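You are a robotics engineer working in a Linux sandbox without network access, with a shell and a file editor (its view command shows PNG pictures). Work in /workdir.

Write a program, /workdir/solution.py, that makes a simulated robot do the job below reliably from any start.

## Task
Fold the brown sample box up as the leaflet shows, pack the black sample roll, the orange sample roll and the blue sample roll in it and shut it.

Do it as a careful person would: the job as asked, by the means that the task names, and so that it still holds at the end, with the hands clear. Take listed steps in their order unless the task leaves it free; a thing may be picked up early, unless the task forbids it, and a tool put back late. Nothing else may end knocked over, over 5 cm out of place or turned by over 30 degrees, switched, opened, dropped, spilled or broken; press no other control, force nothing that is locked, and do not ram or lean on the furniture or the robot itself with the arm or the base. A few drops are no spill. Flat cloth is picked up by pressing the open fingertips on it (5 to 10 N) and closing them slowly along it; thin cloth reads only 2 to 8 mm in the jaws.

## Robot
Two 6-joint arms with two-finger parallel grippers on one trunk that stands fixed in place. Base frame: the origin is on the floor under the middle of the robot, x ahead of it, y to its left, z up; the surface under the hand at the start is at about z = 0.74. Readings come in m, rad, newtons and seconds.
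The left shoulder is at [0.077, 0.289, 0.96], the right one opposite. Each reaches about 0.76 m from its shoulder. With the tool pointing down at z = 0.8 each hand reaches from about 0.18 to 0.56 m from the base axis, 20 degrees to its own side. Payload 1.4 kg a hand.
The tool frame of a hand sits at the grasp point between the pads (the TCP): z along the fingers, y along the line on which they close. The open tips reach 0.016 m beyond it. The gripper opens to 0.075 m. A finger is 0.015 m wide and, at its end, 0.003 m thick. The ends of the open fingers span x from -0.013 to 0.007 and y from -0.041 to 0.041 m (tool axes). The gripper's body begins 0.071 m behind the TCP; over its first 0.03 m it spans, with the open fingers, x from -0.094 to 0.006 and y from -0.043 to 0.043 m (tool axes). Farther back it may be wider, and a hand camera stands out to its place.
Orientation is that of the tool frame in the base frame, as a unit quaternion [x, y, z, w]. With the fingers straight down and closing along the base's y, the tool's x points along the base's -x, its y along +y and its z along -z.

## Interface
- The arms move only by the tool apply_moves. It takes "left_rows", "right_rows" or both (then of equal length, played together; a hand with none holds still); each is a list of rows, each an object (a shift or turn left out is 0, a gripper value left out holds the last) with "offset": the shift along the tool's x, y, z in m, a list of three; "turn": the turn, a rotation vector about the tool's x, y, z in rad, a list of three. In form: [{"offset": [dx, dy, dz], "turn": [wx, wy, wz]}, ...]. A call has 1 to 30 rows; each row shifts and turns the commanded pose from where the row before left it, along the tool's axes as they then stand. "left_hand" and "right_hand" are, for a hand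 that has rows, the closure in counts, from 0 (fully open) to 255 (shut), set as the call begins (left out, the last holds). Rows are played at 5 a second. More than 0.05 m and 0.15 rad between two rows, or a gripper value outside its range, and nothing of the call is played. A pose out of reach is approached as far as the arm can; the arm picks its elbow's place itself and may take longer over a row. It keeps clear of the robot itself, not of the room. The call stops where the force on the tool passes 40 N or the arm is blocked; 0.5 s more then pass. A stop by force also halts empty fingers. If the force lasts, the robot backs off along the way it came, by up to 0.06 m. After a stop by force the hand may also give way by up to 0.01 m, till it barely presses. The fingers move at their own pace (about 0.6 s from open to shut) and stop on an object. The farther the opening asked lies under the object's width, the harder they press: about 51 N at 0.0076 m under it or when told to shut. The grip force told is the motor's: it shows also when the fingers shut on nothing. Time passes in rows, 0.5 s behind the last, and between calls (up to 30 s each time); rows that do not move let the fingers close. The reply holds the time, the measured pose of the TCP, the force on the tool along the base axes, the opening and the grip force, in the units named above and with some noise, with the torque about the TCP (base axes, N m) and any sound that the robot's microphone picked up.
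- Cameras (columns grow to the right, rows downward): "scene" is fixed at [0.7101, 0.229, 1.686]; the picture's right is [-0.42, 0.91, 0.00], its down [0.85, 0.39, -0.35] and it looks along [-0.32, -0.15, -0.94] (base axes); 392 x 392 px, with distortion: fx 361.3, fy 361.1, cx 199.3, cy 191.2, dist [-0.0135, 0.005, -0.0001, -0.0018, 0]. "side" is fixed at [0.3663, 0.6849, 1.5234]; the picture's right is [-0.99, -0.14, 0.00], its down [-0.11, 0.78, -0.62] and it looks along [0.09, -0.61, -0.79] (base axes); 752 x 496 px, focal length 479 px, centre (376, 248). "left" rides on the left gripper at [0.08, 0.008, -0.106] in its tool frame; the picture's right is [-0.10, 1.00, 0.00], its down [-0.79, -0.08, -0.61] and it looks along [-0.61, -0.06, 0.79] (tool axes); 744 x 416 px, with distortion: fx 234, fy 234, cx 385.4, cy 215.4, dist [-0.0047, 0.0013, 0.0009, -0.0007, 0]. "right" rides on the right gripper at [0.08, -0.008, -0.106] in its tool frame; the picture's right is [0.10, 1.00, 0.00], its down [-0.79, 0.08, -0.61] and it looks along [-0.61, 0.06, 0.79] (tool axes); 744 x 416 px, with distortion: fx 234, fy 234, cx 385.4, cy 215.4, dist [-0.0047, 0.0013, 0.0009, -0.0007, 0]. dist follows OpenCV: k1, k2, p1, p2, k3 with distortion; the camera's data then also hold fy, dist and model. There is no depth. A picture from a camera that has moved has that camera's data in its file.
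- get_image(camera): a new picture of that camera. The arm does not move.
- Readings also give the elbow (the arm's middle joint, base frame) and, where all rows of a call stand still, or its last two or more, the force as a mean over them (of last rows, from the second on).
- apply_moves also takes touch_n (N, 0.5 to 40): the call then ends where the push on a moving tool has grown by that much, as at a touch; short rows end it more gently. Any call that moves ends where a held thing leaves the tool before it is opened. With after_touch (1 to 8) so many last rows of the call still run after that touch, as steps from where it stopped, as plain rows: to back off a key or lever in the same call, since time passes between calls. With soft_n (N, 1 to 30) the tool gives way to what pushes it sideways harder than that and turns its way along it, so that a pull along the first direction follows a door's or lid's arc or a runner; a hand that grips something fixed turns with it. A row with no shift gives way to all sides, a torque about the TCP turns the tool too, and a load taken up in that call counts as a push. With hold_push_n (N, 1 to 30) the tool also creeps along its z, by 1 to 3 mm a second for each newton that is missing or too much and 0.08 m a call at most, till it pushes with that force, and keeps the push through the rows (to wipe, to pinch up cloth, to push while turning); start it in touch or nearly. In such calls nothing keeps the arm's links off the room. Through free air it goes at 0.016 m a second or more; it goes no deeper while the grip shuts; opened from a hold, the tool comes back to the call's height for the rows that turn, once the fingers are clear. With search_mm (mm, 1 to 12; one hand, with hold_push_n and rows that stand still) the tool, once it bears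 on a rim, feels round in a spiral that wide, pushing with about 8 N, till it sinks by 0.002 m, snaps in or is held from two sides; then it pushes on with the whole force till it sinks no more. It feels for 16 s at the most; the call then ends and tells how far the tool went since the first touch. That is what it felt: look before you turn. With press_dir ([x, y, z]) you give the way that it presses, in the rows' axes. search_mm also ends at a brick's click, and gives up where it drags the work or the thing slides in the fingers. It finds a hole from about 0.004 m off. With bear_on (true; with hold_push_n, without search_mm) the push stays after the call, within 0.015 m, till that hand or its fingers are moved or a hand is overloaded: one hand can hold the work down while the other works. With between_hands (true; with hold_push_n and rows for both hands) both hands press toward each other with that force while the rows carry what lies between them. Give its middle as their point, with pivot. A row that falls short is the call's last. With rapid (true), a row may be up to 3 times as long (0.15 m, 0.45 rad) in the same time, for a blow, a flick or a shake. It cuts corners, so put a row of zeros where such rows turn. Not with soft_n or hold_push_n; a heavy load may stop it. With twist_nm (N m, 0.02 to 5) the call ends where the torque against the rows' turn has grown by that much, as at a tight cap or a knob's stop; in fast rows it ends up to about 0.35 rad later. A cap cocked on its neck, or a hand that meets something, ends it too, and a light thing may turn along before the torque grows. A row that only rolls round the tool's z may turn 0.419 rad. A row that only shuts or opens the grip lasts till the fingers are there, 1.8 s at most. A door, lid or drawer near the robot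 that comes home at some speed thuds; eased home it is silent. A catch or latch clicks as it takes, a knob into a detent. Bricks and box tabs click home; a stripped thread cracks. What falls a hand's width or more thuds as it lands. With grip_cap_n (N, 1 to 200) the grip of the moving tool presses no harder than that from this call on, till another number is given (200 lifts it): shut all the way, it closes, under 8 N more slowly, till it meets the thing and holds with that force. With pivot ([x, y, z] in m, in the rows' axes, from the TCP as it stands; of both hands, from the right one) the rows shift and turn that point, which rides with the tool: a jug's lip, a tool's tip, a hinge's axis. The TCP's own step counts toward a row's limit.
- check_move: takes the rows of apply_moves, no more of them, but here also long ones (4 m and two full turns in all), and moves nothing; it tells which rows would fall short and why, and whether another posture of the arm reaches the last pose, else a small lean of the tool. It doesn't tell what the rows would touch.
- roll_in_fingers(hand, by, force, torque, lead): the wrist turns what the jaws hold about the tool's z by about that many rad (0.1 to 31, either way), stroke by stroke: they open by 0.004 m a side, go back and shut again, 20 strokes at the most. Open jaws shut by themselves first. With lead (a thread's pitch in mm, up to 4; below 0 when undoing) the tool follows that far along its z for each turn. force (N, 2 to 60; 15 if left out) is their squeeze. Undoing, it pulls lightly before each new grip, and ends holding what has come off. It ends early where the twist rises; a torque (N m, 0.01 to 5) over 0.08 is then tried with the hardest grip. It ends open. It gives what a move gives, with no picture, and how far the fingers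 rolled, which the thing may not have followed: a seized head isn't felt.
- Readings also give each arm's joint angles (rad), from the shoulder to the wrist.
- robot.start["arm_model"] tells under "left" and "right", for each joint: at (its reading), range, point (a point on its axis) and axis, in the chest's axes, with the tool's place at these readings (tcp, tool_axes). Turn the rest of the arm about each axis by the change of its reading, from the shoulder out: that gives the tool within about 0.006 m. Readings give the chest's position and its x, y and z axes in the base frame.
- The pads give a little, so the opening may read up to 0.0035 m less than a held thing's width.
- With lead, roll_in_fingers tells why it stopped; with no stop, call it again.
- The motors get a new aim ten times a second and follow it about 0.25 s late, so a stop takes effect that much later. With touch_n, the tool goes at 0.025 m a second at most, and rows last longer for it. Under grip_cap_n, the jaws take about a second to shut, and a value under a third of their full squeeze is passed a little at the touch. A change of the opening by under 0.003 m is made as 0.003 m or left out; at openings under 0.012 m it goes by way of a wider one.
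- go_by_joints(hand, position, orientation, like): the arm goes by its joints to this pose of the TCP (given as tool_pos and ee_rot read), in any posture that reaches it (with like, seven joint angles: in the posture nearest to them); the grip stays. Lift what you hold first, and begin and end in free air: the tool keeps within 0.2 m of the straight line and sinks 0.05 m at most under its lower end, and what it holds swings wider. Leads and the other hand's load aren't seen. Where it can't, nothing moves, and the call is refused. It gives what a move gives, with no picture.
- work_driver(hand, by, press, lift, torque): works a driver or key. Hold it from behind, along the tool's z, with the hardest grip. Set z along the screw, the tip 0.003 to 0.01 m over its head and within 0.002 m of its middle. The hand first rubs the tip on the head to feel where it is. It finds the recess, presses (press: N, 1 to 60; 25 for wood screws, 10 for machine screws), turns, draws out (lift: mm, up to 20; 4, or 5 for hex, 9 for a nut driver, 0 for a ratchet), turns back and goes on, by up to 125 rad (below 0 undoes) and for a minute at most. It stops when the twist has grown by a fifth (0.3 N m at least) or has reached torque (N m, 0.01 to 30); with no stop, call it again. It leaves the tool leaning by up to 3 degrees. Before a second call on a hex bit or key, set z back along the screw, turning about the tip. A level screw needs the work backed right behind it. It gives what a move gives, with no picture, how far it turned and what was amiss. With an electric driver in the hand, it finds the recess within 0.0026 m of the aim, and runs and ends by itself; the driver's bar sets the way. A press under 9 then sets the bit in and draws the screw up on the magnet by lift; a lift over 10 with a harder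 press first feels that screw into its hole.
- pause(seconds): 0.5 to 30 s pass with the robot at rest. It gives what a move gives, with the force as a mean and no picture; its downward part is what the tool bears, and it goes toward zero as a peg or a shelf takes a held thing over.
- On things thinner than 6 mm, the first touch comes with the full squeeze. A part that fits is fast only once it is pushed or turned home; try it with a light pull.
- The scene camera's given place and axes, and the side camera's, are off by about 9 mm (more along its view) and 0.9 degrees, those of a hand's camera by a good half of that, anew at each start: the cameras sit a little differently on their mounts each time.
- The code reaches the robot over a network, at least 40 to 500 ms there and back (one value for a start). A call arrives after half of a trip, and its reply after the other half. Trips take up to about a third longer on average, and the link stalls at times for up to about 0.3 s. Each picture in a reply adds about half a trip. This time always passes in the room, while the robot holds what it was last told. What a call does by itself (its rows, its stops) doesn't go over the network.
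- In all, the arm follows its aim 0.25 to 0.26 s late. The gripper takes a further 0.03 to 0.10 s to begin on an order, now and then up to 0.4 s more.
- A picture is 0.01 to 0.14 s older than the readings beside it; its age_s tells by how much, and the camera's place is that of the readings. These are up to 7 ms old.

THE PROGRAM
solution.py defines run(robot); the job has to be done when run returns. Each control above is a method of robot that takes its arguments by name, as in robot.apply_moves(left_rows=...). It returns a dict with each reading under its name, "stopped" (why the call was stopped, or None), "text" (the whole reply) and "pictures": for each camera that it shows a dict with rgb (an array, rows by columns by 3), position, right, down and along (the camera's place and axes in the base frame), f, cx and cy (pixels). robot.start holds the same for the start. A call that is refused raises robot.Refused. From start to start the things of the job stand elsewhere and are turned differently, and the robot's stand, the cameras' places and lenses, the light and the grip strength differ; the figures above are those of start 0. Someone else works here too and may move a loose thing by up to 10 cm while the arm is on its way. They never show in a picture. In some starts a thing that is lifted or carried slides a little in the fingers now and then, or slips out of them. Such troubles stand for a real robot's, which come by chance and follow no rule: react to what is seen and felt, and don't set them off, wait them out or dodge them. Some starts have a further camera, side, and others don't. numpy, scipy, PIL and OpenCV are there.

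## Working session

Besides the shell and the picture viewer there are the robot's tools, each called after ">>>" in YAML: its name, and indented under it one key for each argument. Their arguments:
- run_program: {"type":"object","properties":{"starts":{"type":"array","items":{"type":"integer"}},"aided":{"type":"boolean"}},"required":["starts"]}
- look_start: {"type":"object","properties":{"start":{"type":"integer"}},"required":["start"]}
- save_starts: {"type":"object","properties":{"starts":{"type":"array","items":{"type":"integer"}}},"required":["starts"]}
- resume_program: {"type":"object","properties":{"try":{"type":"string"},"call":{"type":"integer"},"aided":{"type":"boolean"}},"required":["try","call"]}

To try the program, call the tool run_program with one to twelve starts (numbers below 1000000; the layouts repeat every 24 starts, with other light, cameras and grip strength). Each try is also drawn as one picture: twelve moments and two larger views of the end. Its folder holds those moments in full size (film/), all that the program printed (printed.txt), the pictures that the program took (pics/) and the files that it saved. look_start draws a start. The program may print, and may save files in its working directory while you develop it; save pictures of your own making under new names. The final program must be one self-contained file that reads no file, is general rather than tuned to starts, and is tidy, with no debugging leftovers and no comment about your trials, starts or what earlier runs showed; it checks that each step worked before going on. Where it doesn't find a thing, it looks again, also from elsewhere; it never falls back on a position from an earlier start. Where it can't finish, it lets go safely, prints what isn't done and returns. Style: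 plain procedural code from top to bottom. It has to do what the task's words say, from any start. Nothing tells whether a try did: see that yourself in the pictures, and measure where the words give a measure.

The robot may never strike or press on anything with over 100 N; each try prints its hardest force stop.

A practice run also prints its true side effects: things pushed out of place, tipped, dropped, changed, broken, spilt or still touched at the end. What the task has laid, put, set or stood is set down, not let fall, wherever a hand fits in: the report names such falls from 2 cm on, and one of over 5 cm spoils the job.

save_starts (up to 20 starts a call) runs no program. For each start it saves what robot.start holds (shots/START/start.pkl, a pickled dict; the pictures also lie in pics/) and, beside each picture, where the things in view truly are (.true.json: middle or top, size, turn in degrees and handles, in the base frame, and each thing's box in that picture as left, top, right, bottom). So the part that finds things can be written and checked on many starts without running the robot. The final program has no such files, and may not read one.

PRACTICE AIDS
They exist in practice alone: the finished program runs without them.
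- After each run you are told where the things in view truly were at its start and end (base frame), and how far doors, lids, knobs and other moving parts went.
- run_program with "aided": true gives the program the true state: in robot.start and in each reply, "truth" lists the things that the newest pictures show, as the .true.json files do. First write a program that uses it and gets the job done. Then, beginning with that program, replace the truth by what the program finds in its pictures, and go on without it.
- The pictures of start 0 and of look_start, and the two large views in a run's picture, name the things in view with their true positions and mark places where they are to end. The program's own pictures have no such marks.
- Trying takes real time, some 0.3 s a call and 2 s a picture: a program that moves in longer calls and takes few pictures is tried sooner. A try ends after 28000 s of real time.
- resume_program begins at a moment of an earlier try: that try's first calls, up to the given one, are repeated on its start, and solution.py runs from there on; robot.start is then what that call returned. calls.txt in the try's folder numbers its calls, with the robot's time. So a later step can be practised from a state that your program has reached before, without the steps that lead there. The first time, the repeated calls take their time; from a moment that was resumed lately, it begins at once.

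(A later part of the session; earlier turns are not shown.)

```bash
cd /workdir && for s in 0 7; do echo "#### $s"; cat runs/066_start$s/out.txt | cut -c1-190; done
```

```text
#### 0
3 t8  survey  box[401,146,-11] e[17,2,0]
6 t8 ready  box[401,146,-11] e[17,2,0]
relax [-3,2,1] 6.0
[22,-16,-7]
  locate black [405,-190,740] e [13,3,0]
  locate orange [420,-90,740] e [15,4,0]
  locate blue [570,-130,740] e [12,-4,0]
11 t15 == 1 find the rolls a0 cpu7:  box[401,146,-11] e[17,2,0]
  see_roll 14 black [401,-186,731] e [9,7,-9]
  see_roll 18 black [398,-187,734] e [6,6,-5]
21 t29  pick_roll black  box[401,146,-11] e[17,2,0]
28 t39  set_roll_down  box[401,146,-11] e[17,2,0]
  see_roll 31 orange [413,-83,730] e [8,11,-9]
  see_roll 35 orange [411,-84,735] e [6,10,-5]
38 t51  pick_roll orange  box[401,146,-11] e[17,2,0]
45 t62  set_roll_down  box[401,146,-11] e[17,2,0]
  see_roll 48 blue [571,-117,742] e [13,9,2]
  see_roll 51 blue [566,-116,744] e [8,10,5]
53 t72  pick_roll blue  box[401,146,-11] e[17,2,0]
60 t82  set_roll_down  box[401,146,-11] e[17,2,0]
  locate black [400,-320,740] e [11,-1,0]
  locate orange [505,-315,740] e [14,4,0]
  locate blue [575,-340,740] e [11,-2,0]
64 t86 == 2 move the rolls out of the way a0 cpu8:  box[401,146,-11] e[17,2,0]
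73 t101  drag_to  box[396,152,-7] e[-2,-15,3] tip[96,-64,72] w54.9 F[0,0,-2]
80 t117  hold_down  box[396,152,-7] e[-9,8,1] tip[-99,-39,1] w0.0 F[-4,-3,21]
90 t132  nudge_blank LS4/-0 box[395,153,-6] tilt4 e[6,-2,0] tip[120,21,40] w33.9 F[-8,-2,0]
108 t171  heave_blank LS33/30 RS80/88 box[390,153,-6] e[11,-6,1] tip[82,19,27] w2.2 F[0,1,2]
108 t171  carry_for RS80/88 box[390,153,-6] e[11,-6,1] tip[82,19,27] w2.2 F[0,1,2]
113 t200  overbend RS88 RFE-10/-0 RBE-11/-0 box[396,150,-6] e[5,-3,1] tip[84,18,28] w2.0 F[2,0,0]
114 t203  carry_for RFE-10/-18 RBE-11/-18 box[469,108,10] e[9,-3,0] tip[82,19,29] w2.0 F[2,-1,0]
117 t206  let_go  box[469,108,10] e[8,2,1] tip[83,32,65] w24.9 F[2,-1,-2]
128 t226  take LS LS44/30 box[470,108,10] e[1,-1,0] tip[-95,-40,15] w2.2 F[-1,0,3]
131 t232  carry_for LS89/86 box[374,93,54] e[-9,-13,1] tip[-75,-40,24] w2.2 F[0,-2,1]
136 t259  overbend LFE-18/1 LBE-19/-0 box[362,83,55] e[3,-3,0] tip[-85,-38,23] w2.2 F[0,6,1]
137 t263  carry_for  box[386,83,-4] e[-8,-3,-1] tip[-80,-39,21] w2.2 F[1,1,2]
140 t266  let_go  box[386,83,-5] e[-7,1,1] tip[-82,-41,63] w25.2 F[-2,2,-2]
143 t274  overlook  box[386,83,-5] e[2,-4,1] tip[-8,4,127] w75.0 F[-1,1,-1]
143 t274 == 3 fold the side walls up a0 cpu20: LS89 RS87 LFE-18 RFE-7 LBE-19 RBE-11 box[386,83,-5] e[2,-4,1]
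150 t289  hold_down  box[386,83,-5] e[0,8,0] tip[-4,-117,2] w0.0 F[0,0,20]
159 t300  take LBE LBE-2/-19 box[382,84,-3] e[10,2,-1] tip[-89,111,19] w2.2 F[0,1,1]
165 t325  overbend LBE89/151 box[386,86,-5] e[-7,-2,2] tip[-42,82,18] w2.2 F[3,-1,0]
168 t328  let_go  box[386,86,-5] e[1,-3,1] tip[-50,83,63] w25.2 F[4,-2,-2]
177 t340  take RBE RBE6/-10 box[387,86,-5] e[-7,-7,1] tip[83,111,15] w2.2 F[1,0,0]
183 t365  overbend RBE88/147 box[381,87,-2] tilt3 e[6,0,0] tip[54,78,16] w2.2 F[6,-5,-5]
186 t368  let_go  box[380,88,-2] e[6,-6,1] tip[43,88,74] w25.2 F[1,-1,-1]
192 t379  overlook  box[380,87,-2] e[-3,14,0] tip[-15,16,118] w74.8 F[0,-1,0]
192 t379 == 4 fold the back ears in a0 cpu25: LS89 RS87 LFE-18 RFE-8 LBE89/91 RBE88/91 box[380,87,-2] e[-3,14,0]
203 t399  take LS  box[377,88,-2] e[-4,-2,0] tip[-83,30,18] w2.2 F[0,0,1]
204 t402  carry_for  box[373,-16,14] e[-8,-4,1] tip[-79,30,23] w2.2 F[-1,3,0]
207 t404  let_go  box[373,-16,14] e[-6,-2,1] tip[-81,30,59] w30.2 F[0,0,-1]
214 t416  hold_down  box[373,-16,14] e[6,-5,1] tip[-5,119,2] w0.0 F[-1,2,21]
223 t428  take LFE LFE-2/-18 box[371,-18,13] e[2,6,1] tip[-89,-112,19] w2.2 F[-2,0,1]
229 t453  overbend LFE86/143 box[372,-18,14] e[-3,11,0] tip[-51,-89,20] w2.2 F[0,0,1]
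232 t455  let_go  box[372,-18,14] e[1,7,0] tip[-47,-86,62] w25.2 F[-2,0,-2]
242 t468  take RFE RFE9/-7 box[375,-18,15] e[-3,8,-1] tip[82,-112,17] w2.2 F[-2,0,1]
248 t493  overbend RFE86/144 box[375,-18,15] e[-1,9,0] tip[55,-87,20] w2.2 F[2,1,-1]
251 t495  let_go  box[375,-18,15] e[0,9,0] tip[38,-89,62] w25.2 F[2,1,0]
257 t506  overlook  box[375,-18,15] e[6,-2,1] tip[-32,-39,132] w75.0 F[0,2,0]
257 t506 == 5 fold the front ears in a0 cpu32: LS89 RS87 LFE86 RFE86 LBE89 RBE88 box[375,-18,15] e[6,-2,1]
268 t526  take LS  box[374,-19,15] e[-7,15,0] tip[-82,-46,19] w2.2 F[-1,-2,0]
272 t545  carry_for FW29 box[401,39,10] e[-11,16,0] tip[-79,-45,21] w2.2 F[-1,-2,-1]
275 t547  let_go  box[401,40,10] e[-8,14,0] tip[-84,-32,56] w30.2 F[-1,-2,-2]
278 t556  overlook  box[401,40,10] e[1,7,-1] tip[-8,-56,118] w75.0 F[-1,0,-1]
278 t556 == 6 raise the front wall a0 cpu35: LS88 RS87 LFE85 RFE85 LBE89 RBE88 FW29/31 BW-0/3 LID0?/-3 box[401,40,10] e[1,7,-1]
286 t571  hold_down  box[401,40,10] e[4,-8,0] tip[-5,36,-1] w0.0 F[-1,0,25]
334 t636  press_wall_top LFE89 RFE89 FW88 WT89/68 IW71/112 box[408,41,12] e[2,0,0] tip[-34,-72,22] w19.6 F[-1,0,3]
340 t647   LOOK False q[0.0, 0.0, 0.0, 0.0, 0.0] FW83/57 WT76/39 IW57/83 box[302,-318,-1] tilt30 e[108,359,13] tip[-27,-51,122] w75.0 F[0,-1,0]
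Trouble when trying to roll the inner wall over: the box is not where it should be
344 t656  let_all_go FW83/57 WT76/39 IW57/83 box[301,-318,-1] tilt30 e[109,359,13]
Trouble when trying to roll the inner wall over: no camera shows the box
352 t679  let_all_go FW82/57 WT75/39 IW57/83 box[301,-318,-1] tilt29 e[109,359,13]
Trouble when trying to roll the inner wall over: no camera shows the box
The job is not done: I could not roll the inner wall over, nor any step after that.
360 t700  let_all_go FW82/57 WT75/39 IW57/83 box[302,-318,0] tilt29 e[108,359,12]
END step 7 t703 LS90 RS89 LFE89 RFE89 LBE89 RBE88 FW82/57 WT75/39 IW57/83 BW2 LID2/-3
#### 7
3 t8  survey  box[407,-28,-30] e[-4,-5,0]
6 t8 ready  box[407,-28,-30] e[-4,-5,0]
relax [-2,1,-1] 6.3
[5,0,-16]
  locate black [355,-285,740] e [-6,-6,0]
  locate orange [535,-270,740] e [-2,-2,0]
  locate blue [615,-205,740] e [-3,-6,0]
11 t15 == 1 find the rolls a0 cpu7:  box[407,-28,-30] e[-4,-5,0]
  see_roll 14 orange [541,-275,724] e [4,-7,-15]
  see_roll 17 orange [538,-276,730] e [0,-8,-10]
20 t30  pick_roll orange  box[407,-28,-30] e[-4,-5,0]
27 t39  set_roll_down  box[407,-28,-30] e[-4,-5,0]
  see_roll 30 blue [634,-198,738] e [16,1,-1]
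  see_roll 34 blue [630,-197,740] e [12,2,0]
37 t53  pick_roll blue  box[407,-28,-30] e[-4,-5,0]
44 t64  set_roll_down  box[407,-28,-30] e[-4,-5,0]
  locate black [355,-285,740] e [-6,-6,0]
  locate orange [530,-315,740] e [-5,-4,0]
  locate blue [415,-320,740] e [-6,-5,0]
48 t67 == 2 move the rolls out of the way a0 cpu8:  box[407,-28,-30] e[-4,-5,0]
58 t87  drag_to  box[380,-16,13] e[-4,-1,-1] tip[88,98,69] w55.0 F[1,0,-2]
65 t102  hold_down  box[380,-16,13] e[1,17,2] tip[-112,-42,-2] w0.0 F[-5,-1,19]
74 t118  nudge_blank LS4/0 box[379,-15,14] tilt4 e[-1,-1,-2] tip[122,20,40] w33.9 F[-6,4,0]
92 t158  heave_blank LS38/35 RS78/80 box[371,-12,14] tilt3 e[0,-4,-1] tip[86,16,20] w2.0 F[4,-3,0]
93 t161  carry_for RS88/80 box[372,-13,12] tilt4 e[6,-7,-2] tip[77,20,23] w2.0 F[-2,2,1]
98 t189  overbend RS90/80 RFE-19/-0 RBE-20/0 box[376,-16,11] e[2,-4,-1] tip[82,16,19] w2.0 F[-4,3,1]
99 t193  carry_for  box[463,82,11] tilt3 e[2,-2,-1] tip[81,16,22] w2.0 F[-5,2,0]
102 t196  let_go  box[463,82,11] e[2,3,0] tip[82,28,66] w25.0 F[3,-2,0]
109 t207  take LS LS49/36 box[464,82,11] e[3,3,-1] tip[-96,0,17] w2.0 F[-1,0,1]
112 t213  carry_for LS86 box[410,59,56] tilt4 e[-7,-4,-1] tip[-76,1,30] w2.0 F[0,4,1]
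117 t240  overbend LFE-11/1 LBE-11/-0 box[405,54,56] e[-2,1,-1] tip[-81,2,25] w2.0 F[-1,-1,-1]
118 t245  carry_for LFE-11/-18 LBE-11/-18 box[396,82,-3] e[7,-2,-2] tip[-84,4,24] w2.0 F[1,-1,0]
121 t247  let_go  box[396,82,-3] e[2,0,-2] tip[-80,3,72] w25.0 F[-3,4,0]
124 t256  overlook  box[396,82,-3] e[-5,2,-2] tip[8,-2,129] w74.9 F[-2,1,0]
124 t256 == 3 fold the side walls up a0 cpu19: LS87 RS88 LFE-11 RFE-19 LBE-11 RBE-20 box[396,82,-3] e[-5,2,-2]
131 t271  hold_down  box[396,82,-3] e[-7,7,1] tip[-3,-117,0] w0.0 F[-4,-2,20]
141 t285  take LBE LBE6/-11 box[391,83,-2] e[-3,-8,-3] tip[-85,112,19] w2.0 F[-2,1,0]
147 t310  overbend LBE90/152 box[391,83,-2] e[-3,1,-2] tip[-53,82,16] w2.0 F[4,-3,-3]
150 t312  let_go  box[391,83,-2] e[-9,2,-1] tip[-41,84,65] w25.0 F[-4,1,0]
160 t327  take RBE RBE-3/-19 box[394,83,-3] e[-4,3,0] tip[89,112,17] w2.0 F[-1,0,1]
166 t352  overbend RBE89/150 box[392,85,-2] e[-1,2,-1] tip[49,83,17] w2.0 F[2,-3,-2]
169 t355  let_go  box[392,85,-2] e[-3,-1,0] tip[40,86,61] w25.0 F[1,0,-2]
   poor way overlook right 4 0.12
175 t367  overlook  box[392,85,-2] e[-4,13,2] tip[-26,23,121] w74.9 F[-6,-9,-2]
175 t367 == 4 fold the back ears in a0 cpu24: LS88 RS90 LFE-11 RFE-19 LBE90/93 RBE89/92 box[392,85,-2] e[-4,13,2]
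186 t388  take RS  box[390,86,-2] e[3,2,-1] tip[81,30,18] w2.0 F[-2,1,-1]
187 t391  carry_for  box[383,-20,17] e[-5,0,-2] tip[87,30,23] w2.0 F[4,-7,-1]
190 t393  let_go  box[383,-20,17] e[-1,4,-2] tip[80,31,58] w30.0 F[0,0,-1]
197 t404  hold_down  box[383,-20,17] e[-5,-2,-1] tip[-5,121,1] w0.0 F[0,2,22]
207 t417  take LFE LFE7/-11 box[379,-23,15] e[-9,8,4] tip[-86,-112,18] w2.0 F[-1,0,0]
213 t442  overbend LFE88/143 box[379,-23,15] e[-5,14,2] tip[-55,-91,18] w2.0 F[0,-1,0]
216 t445  let_go  box[379,-23,15] e[-6,5,2] tip[-44,-80,64] w25.0 F[1,0,-1]
226 t460  take RFE RFE-2/-18 box[383,-22,16] e[-5,7,1] tip[89,-113,18] w2.0 F[-1,-1,1]
232 t485  overbend RFE86/144 box[383,-22,16] e[-7,5,2] tip[57,-87,20] w2.0 F[2,1,0]
235 t487  let_go  box[383,-22,16] e[-1,6,2] tip[29,-85,57] w25.0 F[0,1,-1]
241 t499  overlook  box[383,-22,16] e[-3,-3,-1] tip[-21,-44,130] w74.9 F[0,3,0]
241 t499 == 5 fold the front ears in a0 cpu31: LS88 RS89 LFE87/85 RFE86/84 LBE90 RBE89 box[383,-22,16] e[-3,-3,-1]
250 t518  take LS  box[381,-21,17] e[-5,17,2] tip[-82,-45,19] w2.0 F[0,-1,0]
254 t537  carry_for FW29 box[400,36,8] e[-10,19,2] tip[-80,-45,21] w2.0 F[-1,-1,0]
257 t539  let_go  box[400,36,8] e[-7,18,3] tip[-85,-28,53] w30.0 F[-1,-2,-1]
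260 t548  overlook  box[400,36,8] e[-5,3,2] tip[1,-47,123] w74.5 F[-7,-4,-3]
260 t548 == 6 raise the front wall a0 cpu34: LS86 RS89 LFE86 RFE85 LBE90 RBE89 FW29/31 box[400,36,8] e[-5,3,2]
268 t564  hold_down  box[400,36,8] e[-6,-5,-1] tip[-5,36,1] w0.0 F[-2,1,26]
   | 272 ap stopped in row 3 (right hand): the force on the tool passed its limit at 40 N (t 
Trouble when trying to roll the inner wall over: stopped in row 3 (right hand): the force on the tool passed its limit at 40 N (the readings are from after the stop); the commanded pose is n
278 t579  let_all_go  box[400,36,8] e[-3,1,1]
281 t585  survey  box[400,36,8] e[-3,-5,-1]
284 t594  overlook  box[400,36,8] e[-2,-2,-1] tip[-30,-83,116] w74.9 F[1,-2,1]
291 t608  hold_down  box[400,36,8] e[-3,-1,-1] tip[-7,38,-1] w0.0 F[-1,0,27]
   | 295 ap stopped in row 3 (right hand): the force on the tool passed its limit at 40 N (t 
Trouble when trying to roll the inner wall over: stopped in row 3 (right hand): the force on the tool passed its limit at 40 N (the readings are from after the stop); the commanded pose is n
301 t623  let_all_go  box[400,38,8] e[-2,0,1]
304 t630  survey  box[400,38,8] e[-2,-6,-1]
307 t640  overlook  box[400,38,8] e[-2,-3,-1] tip[-32,-81,114] w74.5 F[1,0,0]
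314 t653  hold_down  box[400,38,8] e[-5,-3,-1] tip[-10,41,-3] w0.0 F[-3,-1,28]
   | 341 ap  heard: click, click
343 t695  press_wall_top RFE90 FW90 WT81/68 IW100/112 box[403,41,9] e[-6,-6,-1] tip[-35,-73,24] w9.0 F[-3,-1,6]
349 t706  overlook WT80/60 box[404,42,9] e[-1,-4,-1] tip[-70,-81,107] w74.9 F[4,-7,0]
349 t706 == 7 roll the inner wall over a2 cpu51: LS90/88 RS90/88 LFE90 RFE90 LBE90 RBE89 FW89 WT80/86 IW99/94 BW-0/3 LID-0?/-3 box[404,42,9] e[-1,-4,-1]
359 t725  take floor WT80/86 IW101/94 box[405,42,9] e[-4,6,2] tip[1,-83,19] w8.6 F[-1,0,0]
370 t740  take FL WT80/86 IW101/94 BW-4?/-2 FL16/0 box[405,35,8] tilt24 e[-2,5,3] tip[-2,299,-18] w2.0 F[0,0,0]
378 t781  overbend IW100/94 BW20/-2 LID48/-5 FL-4/0 box[400,45,9] e[1,3,2] tip[1,190,190] w2.0 F[4,-1,0]
381 t784  let_go IW100/94 BW16/29 LID35/22 box[400,45,9] e[-3,1,0] tip[-18,198,219] w25.0 F[3,-2,0]
384 t789  overlook IW100/94 BW16/21 LID35/29 box[400,44,9] e[-2,0,-1] tip[-53,85,204] w74.9 F[2,-2,1]
384 t789 == 8 raise the back wall a0 cpu55: LS90 RS90/88 LFE90 RFE90 LBE90 RBE89? FW90 WT81/86 IW100/94 BW16/21 LID35/29 FL-2/3 box[400,44,9] e[-2,0,-1]
387 t798  carry_for IW100/94 BW15/22 LID35/29 box[393,47,23] e[-3,8,2] tip[1,-83,22] w8.6 F[0,0,2]
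398 t812  take RW IW100/94 RW8/-1 box[391,47,23] e[-16,-1,0] tip[92,202,119] w2.0 F[1,0,0]
403 t853  overbend IW100/94 LID49/31 RW92/-1 box[380,40,24] e[-5,6,-1] tip[77,159,150] w2.0 F[2,-1,0]
406 t855  let_go IW100/94 LID36/31 RW79/81 box[380,40,24] e[-3,4,-1] tip[76,163,185] w25.0 F[-2,0,-2]
409 t863  overlook IW100/94 box[380,40,24] e[-8,0,-1] tip[0,94,199] w74.9 F[0,0,-1]
412 t874  carry_for IW100/94 LW0/-6 box[417,51,-20] tilt3 e[-2,4,0] tip[-4,-79,24] w8.6 F[-1,-2,2]
422 t887  take LW IW99/94 LW10/1 box[416,50,-21] e[-4,0,-1] tip[-95,201,118] w2.0 F[-1,0,0]
427 t895  overbend IW99/94 LID47/34 LW60/1 box[417,50,-22] e[-5,0,0] tip[-85,170,142] w2.0 F[4,0,-1]
430 t898  let_go IW99/94 LID36 LW56 box[417,50,-22] e[-4,0,-1] tip[-99,167,179] w25.0 F[0,1,-2]
433 t904  overlook IW99/94 box[417,50,-22] e[-2,2,-1] tip[-47,84,198] w74.9 F[-2,0,0]
436 t914  carry_for WT81/86 IW100/94 box[412,23,4] e[3,7,1] tip[-3,-85,20] w8.6 F[-3,0,2]
445 t927  take LW WT80/86 IW100/94 FL-2/3 LW67/58 box[411,22,4] e[1,2,-1] tip[-83,197,124] w2.0 F[0,0,0]
450 t966  overbend WT80/86 IW100/94 LID48/35 LW89/58 box[417,23,4] e[-5,1,-1] tip[-74,174,139] w2.0 F[3,-2,2]
453 t968  let_go WT80/86 IW100/94 LID36 box[417,23,4] e[-1,3,-1] tip[-84,179,175] w25.0 F[2,-1,-2]
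456 t976  overlook WT80/86 IW100/94 box[417,23,4] e[-3,-1,-1] tip[-43,93,191] w74.9 F[-4,2,-1]
458 t979  overlook WT80/86 IW100/94 box[417,23,4] e[-3,-1,-1] tip[-45,89,191] w74.9 F[0,1,0]
460 t984  overlook WT80/86 IW100/94 box[417,23,4] e[-2,2,-1] tip[-25,123,191] w74.9 F[1,-1,1]
To fold the lid's wings in did not work at once.
471 t1002  take RW WT80/86 IW100/94 RW88/79 box[417,23,4] e[-7,1,-1] tip[78,192,126] w2.0 F[-2,0,0]
476 t1041  overbend WT80/86 IW101/94 LID28/37 RW91/79 box[413,28,3] e[-3,-4,0] tip[77,203,123] w2.0 F[-2,2,0]
479 t1043  let_go WT80/86 IW101/94 BW18/13 LID28/34 RW82 box[413,28,3] e[-7,-3,-1] tip[75,202,154] w25.0 F[-2,0,-1]
482 t1049  overlook WT80/86 IW101/94 box[413,27,3] e[-4,-7,-1] tip[-41,77,173] w74.9 F[2,-1,0]
484 t1051  overlook WT80/86 IW101/94 box[413,27,3] e[-3,-7,-1] tip[-39,74,171] w74.9 F[-3,3,0]
486 t1057  overlook WT80/86 IW101/94 box[413,27,3] e[-1,-1,-1] tip[-24,120,169] w74.9 F[2,-2,0]
To fold the lid's wings in did not work at once.
497 t1073  take RW WT80/86 IW101/94 RW92/83 box[413,27,3] e[-4,-2,-1] tip[77,204,116] w2.0 F[-1,0,0]
502 t1111  overbend WT80/86 IW101/94 RW91/83 box[411,30,3] e[-2,-5,-1] tip[74,208,117] w2.0 F[2,0,0]
505 t1114  let_go WT80/86 IW101/94 box[411,30,3] e[-3,0,0] tip[75,200,155] w25.0 F[7,-1,1]
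508 t1120  overlook WT80/86 IW101/94 box[411,30,3] e[-7,-7,-1] tip[2,99,174] w74.9 F[0,-1,0]
510 t1122  overlook WT80/86 IW101/94 box[411,30,3] e[-7,-7,-1] tip[-2,95,169] w74.9 F[6,-3,2]
510 t1122 == 9 fold the lid's wings in a2 cpu90: LS90 RS90 LFE90 RFE90 LBE90? RBE89? FW90 WT80/86 IW101/94 BW16/13 LID30 LW86 RW88 box[411,30,3] e[-7,-7,-1]
520 t1138  take FL WT80/86 IW101/94 FL14/-1 box[412,30,3] e[-2,-7,0] tip[0,246,132] w2.0 F[0,0,1]
   | 521 ap  the left forearm leant on something, up to 6 N
   | 522 ap  the left forearm leant on something, up to 6 N
525 t1176  overbend WT80/86 IW100/94 BW4/13 LID35/31 FL96/-1 box[411,28,4] e[-1,-5,-1] tip[-3,248,118] w2.0 F[2,-1,1]
528 t1178  let_go WT80/86 IW100/94 FL90/93 box[411,28,4] e[-4,0,-1] tip[-24,220,136] w25.0 F[-1,2,-1]
531 t1184  overlook WT80/86 IW100/94 box[411,28,4] e[-8,-1,-1] tip[2,150,156] w74.9 F[0,1,2]
531 t1184 == 10 fold the lid's flap in a0 cpu92: LS90 RS90 LFE90 RFE90 LBE90? RBE89? FW90 WT80/86 IW100/94 BW4 LID34 FL90/87 LW86/88 RW88 box[411,28,4] e[-8,-1,-1]
547 t1206  push_lid WT80/86 IW101/94 BW30/3 LID85/35 box[412,23,4] e[-14,3,-1] tip[-4,59,135] w0.0 F[-2,10,7]
549 t1242  leave_lid WT80/86 IW101/94 BW23/3 LID46/35 box[412,23,4] e[-14,3,-1]
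552 t1247  overlook WT80/86 IW101/94 BW23/28 box[412,23,4] e[-3,7,-1] tip[-67,72,219] w74.9 F[3,-2,0]
552 t1247 == 11 stand the lid up a0 cpu94: LS89 RS90 LFE90 RFE90 LBE90 RBE90? FW90 WT80/86 IW101/94 BW23/28 LID46/42 FL90/88 LW86 RW90? box[412,23,4] e[-3,7,-1]
556 t1252  let_go WT79/86 IW99/94 box[412,22,4] e[-5,7,2] tip[-9,-85,59] w29.6 F[0,0,-2]
  locate black [355,-285,740] e [-6,-6,0]
  see_roll 562 black [378,-286,728] e [17,-7,-12]
  see_roll 565 black [371,-285,733] e [10,-6,-7]
568 t1272  pick_roll black WT79/86 IW99/94 box[412,22,4] e[-5,7,2] tip[-71,-310,4] w50.3 F[0,0,2]
582 t1290  set_roll_down WT79/86 IW99/94 box[412,22,4] e[-4,12,2]
585 t1293  overlook WT79/86 IW99/94 box[412,22,4] e[-4,9,2] tip[-56,1,208] w74.9 F[6,6,3]
585 t1293 == 12 pack the black roll a0 cpu96: LS89 RS90?/92 LFE90 RFE90? LBE90 RBE90? FW89 WT79/86 IW99/94 BW23/26 LID45/42 FL90/87 LW86 RW88/90 box[412,22,4] e[-4,9,2]
  locate orange [530,-315,740] e [-5,-4,0]
  see_roll 590 orange [549,-315,730] e [14,-4,-9]
  see_roll 594 orange [546,-313,733] e [11,-2,-7]
597 t1312  pick_roll orange WT79/86 IW99/94 box[412,22,4] e[-4,9,2] tip[91,-362,-3] w50.3 F[0,0,1]
611 t1330  set_roll_down WT79/86 IW99/94 box[412,22,4] e[-3,8,2]
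614 t1333  overlook WT79/86 IW99/94 box[412,22,4] e[-4,9,2] tip[-55,1,208] w74.5 F[2,2,1]
614 t1333 == 13 pack the orange roll a0 cpu97: LS89 RS90? LFE90 RFE90? LBE90 RBE90? FW89 WT79/86 IW99/94 BW23/26 LID45/42 FL90/87 LW86 RW88/91 box[412,22,4] e[-4,9,2]
  locate blue [415,-320,740] e [-6,-5,0]
  see_roll 619 blue [433,-322,723] e [12,-7,-16]
  see_roll 623 blue [428,-322,728] e [7,-7,-11]
626 t1350  pick_roll blue WT79/86 IW99/94 box[412,22,4] e[-4,9,2] tip[-28,-359,-2] w50.7 F[-2,1,4]
639 t1367  set_roll_down WT79/86 IW99/94 box[412,23,4] e[-6,8,2]
642 t1370  overlook WT79/86 IW99/94 box[412,23,4] e[-4,8,2] tip[-59,1,207] w74.5 F[0,-1,-1]
642 t1370 == 14 pack the blue roll a0 cpu98: LS89 RS90? LFE90 RFE90? LBE90 RBE90? FW89 WT79/86 IW99/94 BW23/25 LID45/42 FL90/87 LW86 RW88/91 box[412,23,4] e[-4,8,2]
660 t1394  push_lid WT79/85 IW99/94 BW44/26 LID78/43 RW84/90 box[416,10,4] e[-13,14,-1] tip[-1,32,143] w0.0 F[-1,8,14]
661 t1398  leave_lid WT79/85 IW99/94 BW24/26 LID46/43 RW84/90 box[414,10,5] e[-11,14,-2]
666 t1407  overlook WT79/85 BW23/29 RW84/90 box[414,10,5] e[-5,8,-2] tip[-61,70,229] w74.9 F[2,-1,2]
To shut the lid did not work at once.
712 t1459  push_lid LBE112?/91 RBE123/90 WT79/85 IW100/94 BW66/28 LID67/41 RW82/90 box[411,-6,9] e[-4,20,-4] tip[3,16,115] w0.0 F[-6,10,10]
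713 t1464  leave_lid WT79/85 IW100/94 BW33/28 LID47/41 RW82/90 box[404,-4,12] e[3,18,-7]
718 t1473  overlook LBE90 RBE90 WT79/85 RW82/90 box[403,-2,12] e[-4,6,-1] tip[-40,77,229] w74.9 F[2,-2,2]
To shut the lid did not work at once.
735 t1500  push_lid WT79/85 IW100/94 BW54/34 LID72/43 LW82 RW82/90 box[402,-1,12] e[-10,4,-1] tip[-3,29,139] w0.0 F[-1,10,17]
736 t1504  leave_lid WT79/85 IW100/94 BW33/34 LID47/43 RW82/90 box[402,-1,12] e[-10,4,-1]
741 t1516  overlook WT79/85 IW100/94 RW82/90 box[402,-1,12] e[-1,0,-1] tip[-123,70,224] w74.9 F[0,-2,2]
To shut the lid did not work at once.
The job is not done: I could not shut the lid, nor any step after that.
END step 15 t1522 LS88? RS88?/91 LFE90 RFE90? LBE90 RBE90 FW89 WT79/85 IW100/94 BW32/34 LID47/45 FL90 LW82/80 RW82/90
```

```bash
cd /workdir && for s in 13; do echo "#### $s"; sed -n '/== 6/,$p' runs/066_start$s/out.txt | cut -c1-170; done; for s in 14 22; do echo "#### $s"; sed -n '/== 6/,$p' runs/066_start$s/out.txt | cut -c1-170; done;  for s in 16 18; do echo "#### $s"; cat runs/066_start$s/out.txt | cut -c1-150 | head -32; done
```

```text
#### 13
268 t612 == 6 raise the front wall a0 cpu31: LS88 RS88 LFE85 RFE85 LBE90 RBE90 FW22/23 LID-1?/-3 box[383,57,8] e[-3,-9,2]
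276 t629  hold_down  box[383,57,8] e[-5,-5,-2] tip[-6,35,0] w0.0 F[-2,2,27]
   | 302 ap  heard: click, click
304 t675  press_wall_top LFE90 RFE90/95 FW90/86 WT80/68 IW100/112 box[389,63,8] e[-2,1,-2] tip[-37,-83,22] w9.0 F[-2,-2,6]
310 t688  overlook RFE90/95 WT80/91 box[389,64,8] e[-1,-4,-3] tip[0,-46,119] w75.0 F[1,1,-2]
310 t688 == 7 roll the inner wall over a0 cpu34: LS88 RS89 LFE90 RFE90 LBE89 RBE89 FW89 WT80/86 IW99/94 BW2/4 LID-1/-3 box[389,64,8] e[-1,-4,-3]
320 t708  take floor WT80/86 IW100/94 box[389,64,8] e[2,-9,1] tip[2,-82,18] w8.7 F[-1,0,1]
331 t726  take FL WT80/86 IW101/94 FL15/1 box[389,47,7] tilt23 e[4,0,2] tip[1,299,9] w2.1 F[0,1,-1]
339 t769  overbend WT80/86 IW100/94 BW48/5 LID17/-5 FL-5/1 box[391,63,8] e[0,-8,1] tip[2,186,195] w2.1 F[-1,0,0]
342 t772  let_go WT80/86 IW100/94 BW38 LID12/10 FL-1 box[391,63,8] e[-5,-6,-2] tip[-17,204,222] w24.9 F[-1,-1,-4]
345 t778  overlook WT80/86 IW100/94 box[391,63,8] e[-2,-7,-3] tip[-48,83,212] w74.7 F[2,-2,2]
345 t778 == 8 raise the back wall a0 cpu38: LS88 RS89 LFE90 RFE90 LBE89 RBE89? FW90 WT80/86 IW100/94 BW38/36 LID12 box[391,63,8] e[-2,-7,-3]
348 t788  carry_for WT80/86 IW100/94 BW30/37 box[386,63,28] e[4,-8,2] tip[1,-83,21] w8.7 F[0,0,0]
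359 t805  take RW WT80/86 IW100/94 BW37 RW9/1 box[384,62,28] e[-3,-8,0] tip[92,205,120] w2.1 F[-1,0,0]
364 t846  overbend IW100/94 BW48/37 LID8/12 RW89/1 box[380,62,30] e[1,-8,-2] tip[72,179,147] w2.1 F[0,-1,-3]
367 t849  let_go WT80/86 IW100/94 BW35 box[380,62,30] e[-8,-2,-2] tip[83,175,195] w24.9 F[0,0,-1]
370 t858  overlook WT80/86 IW100/94 LW1/-4 box[380,62,30] e[-4,-6,-2] tip[-6,95,202] w74.7 F[2,-2,1]
373 t870  carry_for WT80/85 IW100/94 LW1/-4 box[421,65,-21] e[-6,-10,1] tip[4,-79,20] w8.7 F[1,0,0]
383 t885  take LW WT80/85 IW101/94 BW32/35 LID12 LW12/2 box[420,64,-21] e[-3,-6,-1] tip[-95,209,117] w2.1 F[1,1,0]
388 t895  overbend WT80/85 IW100/94 BW41/35 LW60/2 box[419,64,-20] e[-2,-6,-2] tip[-89,177,143] w2.1 F[4,2,1]
391 t898  let_go WT80/85 IW100/94 BW37/34 LID12/18 LW55/60 box[419,64,-21] e[-8,-5,-2] tip[-95,181,188] w24.9 F[1,1,-2]
394 t905  overlook WT80/85 IW100/94 box[419,64,-21] e[-4,-4,-2] tip[-49,82,211] w75.0 F[-1,0,-2]
397 t914  carry_for WT80/85 IW100/94 BW32 RW88/83 box[412,63,8] e[3,-8,2] tip[-1,-84,21] w8.7 F[-1,-1,1]
408 t931  take LW WT80/85 IW100/94 BW37/33 LID11/18 LW69/59 box[410,63,9] e[-9,-3,-3] tip[-83,190,133] w2.1 F[0,0,0]
413 t971  overbend WT80/85 IW100/94 BW45/33 LID12/18 LW90/59 box[409,63,9] e[-8,-3,-3] tip[-79,168,149] w2.1 F[2,-1,0]
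416 t974  let_go WT80/85 IW100/94 BW39/34 box[409,63,9] e[-6,-5,-2] tip[-77,179,191] w24.9 F[-1,0,-2]
419 t982  overlook WT80/85 IW100/94 BW39/34 box[409,63,9] e[-1,-7,-2] tip[-48,88,208] w74.4 F[-1,1,0]
421 t986  overlook WT80/85 IW100/94 BW39/34 box[409,63,9] e[0,-6,-2] tip[-45,86,206] w74.4 F[-1,0,0]
421 t986 == 9 fold the lid's wings in a0 cpu63: LS88 RS89 LFE90 RFE90 LBE89 RBE89? FW90 WT80/85 IW100/94 BW39/34 LID12/15 LW89 RW88?/85 box[409,63,9] e[0,-6,-2]
430 t1001  take FL WT80/85 IW100/94 BW39/34 FL13/-1 box[409,63,9] e[-4,-10,-2] tip[-1,228,157] w2.1 F[0,1,1]
435 t1040  overbend WT80/85 IW100/94 BW29/34 LID16 FL90/-1 box[409,63,9] e[-4,-10,-2] tip[-2,232,143] w2.1 F[3,-2,0]
438 t1043  let_go WT80/85 IW100/94 BW10/2 LID10/18 FL87/28 box[409,63,9] e[-4,0,-1] tip[-24,194,172] w24.9 F[-1,3,-2]
441 t1050  overlook WT80/85 IW100/94 BW10/3 LID10/20 FL87/74 box[409,63,9] e[-8,-4,-2] tip[5,176,136] w74.7 F[2,-2,0]
443 t1054  overlook WT80/85 IW100/94 BW10/1 LID10/18 box[409,63,9] e[-9,-4,-2] tip[2,163,130] w74.7 F[0,0,0]
443 t1054 == 10 fold the lid's flap in a0 cpu66: LS88 RS89 LFE90 RFE90 LBE89? RBE89? FW90 WT80/85 IW100/94 BW10/1 LID10/18 FL87 LW89/91 RW88/85 box[409,63,9] e[-9,-4,-2]
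457 t1079  push_lid WT80/85 IW100/94 BW89/2 LID32/18 box[409,62,9] e[-4,-5,-1] tip[-1,23,145] w0.0 F[-4,2,-1]
459 t1116  leave_lid WT80/85 IW100/94 BW45/2 LID14/18 box[410,62,9] e[-5,-5,-1]
462 t1122  overlook WT80/85 IW100/94 box[410,62,9] e[0,-4,-2] tip[-57,74,227] w75.0 F[4,-3,2]
462 t1122 == 11 stand the lid up a0 cpu68: LS88 RS89 LFE90 RFE90 LBE90 RBE90? FW90 WT80/85 IW100/94 BW45/46 LID14/12 FL87 LW89 RW88?/85 box[410,62,9] e[0,-4,-2]
466 t1128  let_go WT80/85 IW99/94 box[410,62,9] e[0,-7,2] tip[-7,-85,57] w29.7 F[1,0,-2]
  locate black [435,-310,740] e [1,3,0]
  see_roll 472 black [440,-323,719] e [6,-10,-21]
  see_roll 476 black [444,-319,721] e [10,-6,-19]
479 t1153  pick_roll black WT80/85 IW99/94 box[410,62,9] e[0,-7,2] tip[-34,-374,-19] w51.3 F[-2,0,6]
493 t1175  set_roll_down WT80/85 IW99/94 box[409,63,9] e[6,-6,1]
496 t1178  overlook WT80/85 IW99/94 box[409,63,9] e[10,-5,1] tip[-51,-26,224] w75.0 F[4,4,1]
496 t1178 == 12 pack the black roll a0 cpu70: LS88 RS89? LFE90 RFE90 LBE90 RBE90? FW89 WT80/85 IW99/94 BW47/45 LID14 FL87 LW89 RW88 box[409,63,9] e[10,-5,1]
  locate orange [340,-350,740] e [3,3,0]
  see_roll 501 orange [340,-362,719] e [3,-9,-21]
  see_roll 504 orange [366,-426,723] e [9,-10,-16]
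   | 506 ap  heard: thud
Trouble when trying to pack the orange roll: the fingers missed the orange roll
511 t1208  let_all_go WT80/85 box[409,63,9] e[10,-5,1]
514 t1212  survey WT80/85 box[409,63,9] e[7,1,-1]
516 t1218  overlook WT80/85 box[409,63,9] e[9,-6,1] tip[-52,-19,227] w75.0 F[-2,-2,-1]
Trouble when trying to pack the orange roll: no camera shows the orange roll
526 t1235  let_all_go WT80/85 box[409,63,9] e[9,-6,1]
529 t1240  survey WT80/85 box[409,63,9] e[7,-1,-1]
531 t1246  overlook WT80/85 box[409,63,9] e[12,-6,1] tip[-115,-53,227] w75.0 F[-1,-2,-2]
Trouble when trying to pack the orange roll: no camera shows the orange roll
The job is not done: I could not pack the orange roll, nor any step after that.
541 t1262  let_all_go WT80/85 box[409,63,9] e[12,-6,1]
END step 13 t1267 LS88 RS89? LFE90 RFE90? LBE90 RBE90 FW89 WT80/85 IW99?/94 BW45 LID14 FL87 LW89/87 RW88
#### 14
295 t616 == 6 raise the front wall a0 cpu36: LS85 RS89 LFE86 RFE86 LBE89 RBE90/91 FW29 box[403,45,8] e[2,-1,3]
302 t633  hold_down  box[402,46,8] e[4,-3,1] tip[-8,36,-1] w0.0 F[0,0,26]
   | 329 ap  heard: click, click
331 t677  press_wall_top LS90 LFE90 RFE90/96 FW90 WT80/68 IW100/112 box[404,47,9] e[-4,-2,0] tip[-39,-83,16] w9.0 F[0,0,1]
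337 t687  overlook RFE90/96 WT80/67 IW99/83 box[404,48,9] e[-1,-3,0] tip[-3,-47,121] w74.9 F[0,-2,0]
To roll the inner wall over did not work at once.
344 t703  hold_down RFE90/96 WT80/61 IW99/79 box[404,48,9] e[8,-7,0] tip[-11,38,0] w0.0 F[-1,0,26]
395 t778  press_wall_top WT81/68 IW100/112 box[414,52,9] e[-12,-4,1] tip[-36,-81,19] w9.4 F[-1,-1,3]
401 t789  overlook FW89/68 WT80/101 box[414,52,9] e[-4,5,1] tip[-33,-74,124] w74.9 F[1,-3,1]
To roll the inner wall over did not work at once.
408 t804  hold_down FW89/69 WT80/89 IW99/17 box[414,52,9] e[4,-2,1] tip[-9,39,0] w0.0 F[-1,1,29]
463 t887  press_wall_top WT80/68 IW100/112 box[424,58,10] e[-9,-5,0] tip[-36,-83,19] w9.4 F[0,-1,3]
469 t898  overlook FW89/70 WT80/42 IW99/86 box[425,58,10] e[1,0,1] tip[-68,-80,125] w74.9 F[1,-2,1]
To roll the inner wall over did not work at once.
The job is not done: I could not roll the inner wall over, nor any step after that.
END step 7 t905 LS88 RS90 LFE90 RFE90? LBE89 RBE90 FW89?/70 WT80/42 IW99?/86
#### 22
344 t629 == 6 raise the front wall a0 cpu57: LS88 RS86 LFE85 RFE85 LBE90/91 RBE89 FW29/32 BW0/3 box[401,23,7] e[-3,12,3]
352 t643  hold_down  box[401,23,7] e[10,-1,1] tip[-5,35,0] w0.0 F[-1,1,26]
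   | 356 ap stopped in row 3 (right hand): the force on the tool passed its limit at 46 N (t 
Trouble when trying to roll the inner wall over: stopped in row 3 (right hand): the force on the tool passed its limit at 46 N (the readings are from after the stop); the
362 t656  let_all_go  box[401,27,7] e[-6,1,3]
365 t662  survey IW1/8 box[401,27,7] e[2,13,1]
368 t670  overlook  box[401,27,7] e[7,3,2] tip[-34,-66,121] w74.9 F[-2,3,-1]
378 t684  take LS  box[401,28,8] e[2,-5,1] tip[-81,30,19] w2.2 F[0,-1,1]
379 t687  carry_for  box[401,106,8] e[2,-1,2] tip[-81,27,18] w2.2 F[0,-3,3]
382 t689  let_go  box[401,106,8] e[1,-4,2] tip[-87,38,57] w30.2 F[-1,3,-1]
389 t700  hold_down  box[401,106,8] e[10,-5,2] tip[-6,38,0] w0.0 F[2,-1,28]
   | 393 ap stopped in row 2 (right hand): the force on the tool passed its limit at 67 N (t 
Trouble when trying to roll the inner wall over: stopped in row 2 (right hand): the force on the tool passed its limit at 67 N (the readings are from after the stop); the
399 t713  let_all_go  box[403,109,8] e[-7,6,3]
402 t720  survey IW1/10 box[403,109,8] e[1,12,1]
405 t727  overlook  box[403,109,8] e[6,10,2] tip[-63,-102,117] w74.9 F[0,1,0]
412 t740  hold_down  box[403,109,8] e[9,-5,2] tip[-5,36,1] w0.0 F[-2,0,28]
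467 t811  press_wall_top LFE89 RFE89 FW88/90 WT84/68 IW79/112 box[413,116,10] e[0,3,1] tip[-26,-66,30] w18.0 F[-2,-1,4]
473 t821   LOOK False q[0.0, 0.0, 0.0, 0.0, 0.0] FW82/57 WT70/39 IW61/83 box[306,-313,-4] tilt29 e[107,432,15] tip[-55,-76,112] w74.9 F[1,-1,0]
Trouble when trying to roll the inner wall over: the box is not where it should be
The job is not done: I could not roll the inner wall over, nor any step after that.
477 t831  let_all_go FW82/57 WT70/39 IW60/83 box[306,-312,-4] tilt29 e[107,431,15]
END step 7 t837 LS88 RS88 LFE89 RFE89 LBE90 RBE89 FW82/57 WT70/39 IW60/83 LID2/-3
#### 16
3 t8  survey  box[401,112,2] e[-21,-11,0]
6 t8 ready  box[401,112,2] e[-21,-11,0]
relax [-4,0,0] 5.7
[0,-38,-22]
  locate black [225,-225,740] e [-34,-20,0]
  locate orange [520,-130,740] e [-25,-16,0]
  locate blue [470,-215,740] e [-26,-18,0]
11 t15 == 1 find the rolls a0 cpu7:  box[401,112,2] e[-21,-11,0]
  see_roll 14 black [264,-193,736] e [5,12,-3]
  see_roll 18 black [259,-197,739] e [0,8,-1]
21 t30  pick_roll black  box[401,112,2] e[-21,-11,0]
28 t40  set_roll_down  box[401,112,2] e[-21,-11,0]
  see_roll 31 blue [503,-191,734] e [7,6,-6]
  see_roll 35 blue [502,-194,734] e [6,3,-5]
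38 t53  pick_roll blue  box[401,112,2] e[-21,-11,0]
45 t62  set_roll_down  box[401,112,2] e[-21,-11,0]
  see_roll 48 orange [550,-108,736] e [5,6,-4]
  see_roll 51 orange [546,-110,738] e [1,4,-1]
54 t76  pick_roll orange  box[401,112,2] e[-21,-11,0]
61 t86  set_roll_down  box[401,112,2] e[-21,-11,0]
  locate black [240,-345,740] e [-35,-22,0]
  locate orange [535,-335,740] e [-25,-19,0]
  locate blue [430,-340,740] e [-26,-20,0]
To move the rolls out of the way did not work at once.
  see_roll 68 black [281,-330,733] e [6,-7,-6]
  see_roll 72 black [275,-327,739] e [0,-4,-1]
75 t106  pick_roll black  box[401,112,2] e[-21,-11,0]
82 t114  set_roll_down  box[401,112,2] e[-21,-11,0]
  locate black [245,-355,740] e [-33,-23,0]
  locate orange [535,-335,740] e [-25,-19,0]
  locate blue [430,-340,740] e [-26,-20,0]
To move the rolls out of the way did not work at once.
#### 18
3 t8  survey  box[450,85,36] e[4,-7,0]
6 t8 ready  box[450,85,36] e[4,-7,0]
relax [3,0,-3] 5.5
[5,1,-1]
  locate black [500,-200,740] e [6,-9,0]
  locate orange [605,-330,740] e [7,-6,0]
  locate blue [725,-140,740] e [9,-5,0]
11 t14 == 1 find the rolls a0 cpu6:  box[450,85,36] e[4,-7,0]
  see_roll 14 black [493,-189,742] e [-1,2,3]
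  see_roll 18 black [491,-187,747] e [-3,4,7]
21 t29  pick_roll black  box[450,85,36] e[4,-7,0]
28 t38  set_roll_down  box[450,85,36] e[4,-7,0]
  see_roll 31 orange [598,-325,744] e [0,-1,4]
  see_roll 35 orange [596,-322,747] e [-2,2,8]
38 t51  pick_roll orange  box[450,85,36] e[4,-7,0]
45 t61  set_roll_down  box[450,85,36] e[4,-7,0]
Trouble when trying to move the rolls out of the way: the right hand did not get where it was sent
51 t70  let_all_go  box[450,85,36] e[4,-7,0]
54 t76  survey  box[450,85,36] e[4,-7,0]
  locate black [505,-325,740] e [5,-7,0]
  locate orange [420,-370,740] e [3,-15,0]
  locate blue [725,-140,740] e [9,-5,0]
Trouble when trying to move the rolls out of the way: the right hand did not get where it was sent
64 t90  let_all_go  box[450,85,36] e[4,-7,0]
67 t94  survey  box[450,85,36] e[3,-7,0]
  locate black [505,-325,740] e [5,-7,0]
  locate orange [420,-370,740] e [3,-15,0]
  locate blue [725,-140,740] e [9,-5,0]
Trouble when trying to move the rolls out of the way: the right hand did not get where it was sent
The job is not done: I could not move the rolls out of the way, nor any step after that.
77 t108  let_all_go  box[450,85,36] e[3,-7,0]
END step 2 t113 
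```

```bash
cd /workdir && cat tools/lg.py tools/N.py mk && python3 tools/lg.py 66:7 268 274 right && python3 tools/lg.py 66:22 352 357 right && python3 tools/lg.py 66:22 389 394 right
```

```text
exec(open('/workdir/tools/N.py').read())
h=sys.argv[4] if len(sys.argv)>4 else 'left'; W=sys.argv[5].split(',') if len(sys.argv)>5 else SH.values()
for n,name,r,c,TR in readlog(rundir(int(sys.argv[1].split(":")[0]),"start"+sys.argv[1].split(":")[1] if ":" in sys.argv[1] else "")):
    if int(sys.argv[2])<=n<=int(sys.argv[3]) and 'left_tool_pos' in r:
        now.reply=r; B=tbox(TR); T=inverse(B)@reading(h); C=inverse(B)@c[h]; i=lambda v:str(np.round(v).astype(int).tolist()).replace(' ','')
        print(n,i(carried(T,TIP)*1000),i(ypr(T)),'c',i(carried(C,TIP)*1000),i(ypr(C)),'w%.0f g%.0f'%(opening(h)*1000,r[h+'_grasp_force']),'F',i(B[:3,:3].T@r[h+'_contact_force']),' '.join(f'{SH[k]}{v:.0f}' for k,v in tfolds(TR).items() if abs(v)>2 and SH[k] in W),'e%.2f'%ease(h,c[h],floor=0),(r['stopped'] or '')[:20])
import sys,glob,pickle,json
sys.path.insert(0,'/workdir/tools')
exec(''.join(open(f).read() for f in sorted(glob.glob('/workdir/src/[a-y]_*.py'))))
np.set_printoptions(precision=3,suppress=True,linewidth=200)
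SH={'left side':'LS','right side':'RS','left front ear':'LFE','right front ear':'RFE','left back ear':'LBE','right back ear':'RBE','front wall':'FW','wall top':'WT','inner wall':'IW','back wall':'BW','lid':'LID','lid flap':'FL','left lid wing':'LW','right lid wing':'RW'}
def lying(*p): return lying_at(p)
def yaw_of(T): return place_of(T)[2]
def rundir(n,s=''): return sorted(glob.glob(f'/workdir/runs/{n:03d}_*{s}'))[0]
def readlog(d):
    out=[]
    with open(d+'/log.pkl','rb') as f:
        while True:
            try: out.append(pickle.load(f))
            except EOFError: return out
def ypr(T):
    M=T[:3,:3]*[-1,1,-1]; return np.degrees([np.arctan2(-M[0,1],M[1,1]),-np.arctan2(-M[2,0],M[2,2]),np.arcsin(M[2,1])])
def tbox(TR): return lying(*TR['']['centre'][:2],TR['']['yaw'])
def tfolds(TR): return {k:TR[k]['now'] if k in TR else 0 for k in SH}
def tile(I,c,name='a'):
    while len(I)%c: I.append(0*I[0])
    cv2.imwrite(f'/workdir/v/{name}.png',np.vstack([np.hstack(I[i:i+c]) for i in range(0,len(I),c)]))
def maps(): return {**pickle.load(open('/workdir/tools/maps0.pkl','rb')),**pickle.load(open('/workdir/tools/maps1.pkl','rb'))}
#!/usr/bin/env python3
# ./mk EXP [RUN[:START] STEP]   (EXP: - = overlay only, final = no overlay)
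import sys,glob,base64,pickle
src=''.join(open(f).read() for f in sorted(glob.glob('/workdir/src/[a-y]_*.py')))
st=''
if len(sys.argv)>2:
    a=sys.argv[2].split(':'); d=glob.glob(f'/workdir/runs/{int(a[0]):03d}_'+('start'+a[1] if a[1:] else '*'))[0]; S=pickle.load(open(f'{d}/state_{sys.argv[3]}.pkl','rb'))
    st=base64.b64encode(pickle.dumps(S)).decode(); print('resume',d.split('/')[-1],S[0])
if sys.argv[1]!='final':
    src+='\nSTATE=%r\n'%st+open('/workdir/src/z_dev.py').read()
    if sys.argv[1]!='-': src+=open(f'/workdir/exp/{sys.argv[1]}.py').read()
compile(src,'s','exec'); open('/workdir/solution.py','w').write(src)Traceback (most recent call last):
  File "/workdir/tools/lg.py", line 6, in <module>
    print(n,i(carried(T,TIP)*1000),i(ypr(T)),'c',i(carried(C,TIP)*1000),i(ypr(C)),'w%.0f g%.0f'%(opening(h)*1000,r[h+'_grasp_force']),'F',i(B[:3,:3].T@r[h+'_contact_force']),' '.join(f'{SH[k]}{v:.0f}' for k,v in tfolds(TR).items() if abs(v)>2 and SH[k] in W),'e%.2f'%ease(h,c[h],floor=0),(r['stopped'] or '')[:20])
                                                                                                                                                                                                                                                                           ~~~~^^^^^^^^^^^^^^^^
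TypeError: ease() got an unexpected keyword argument 'floor'
```

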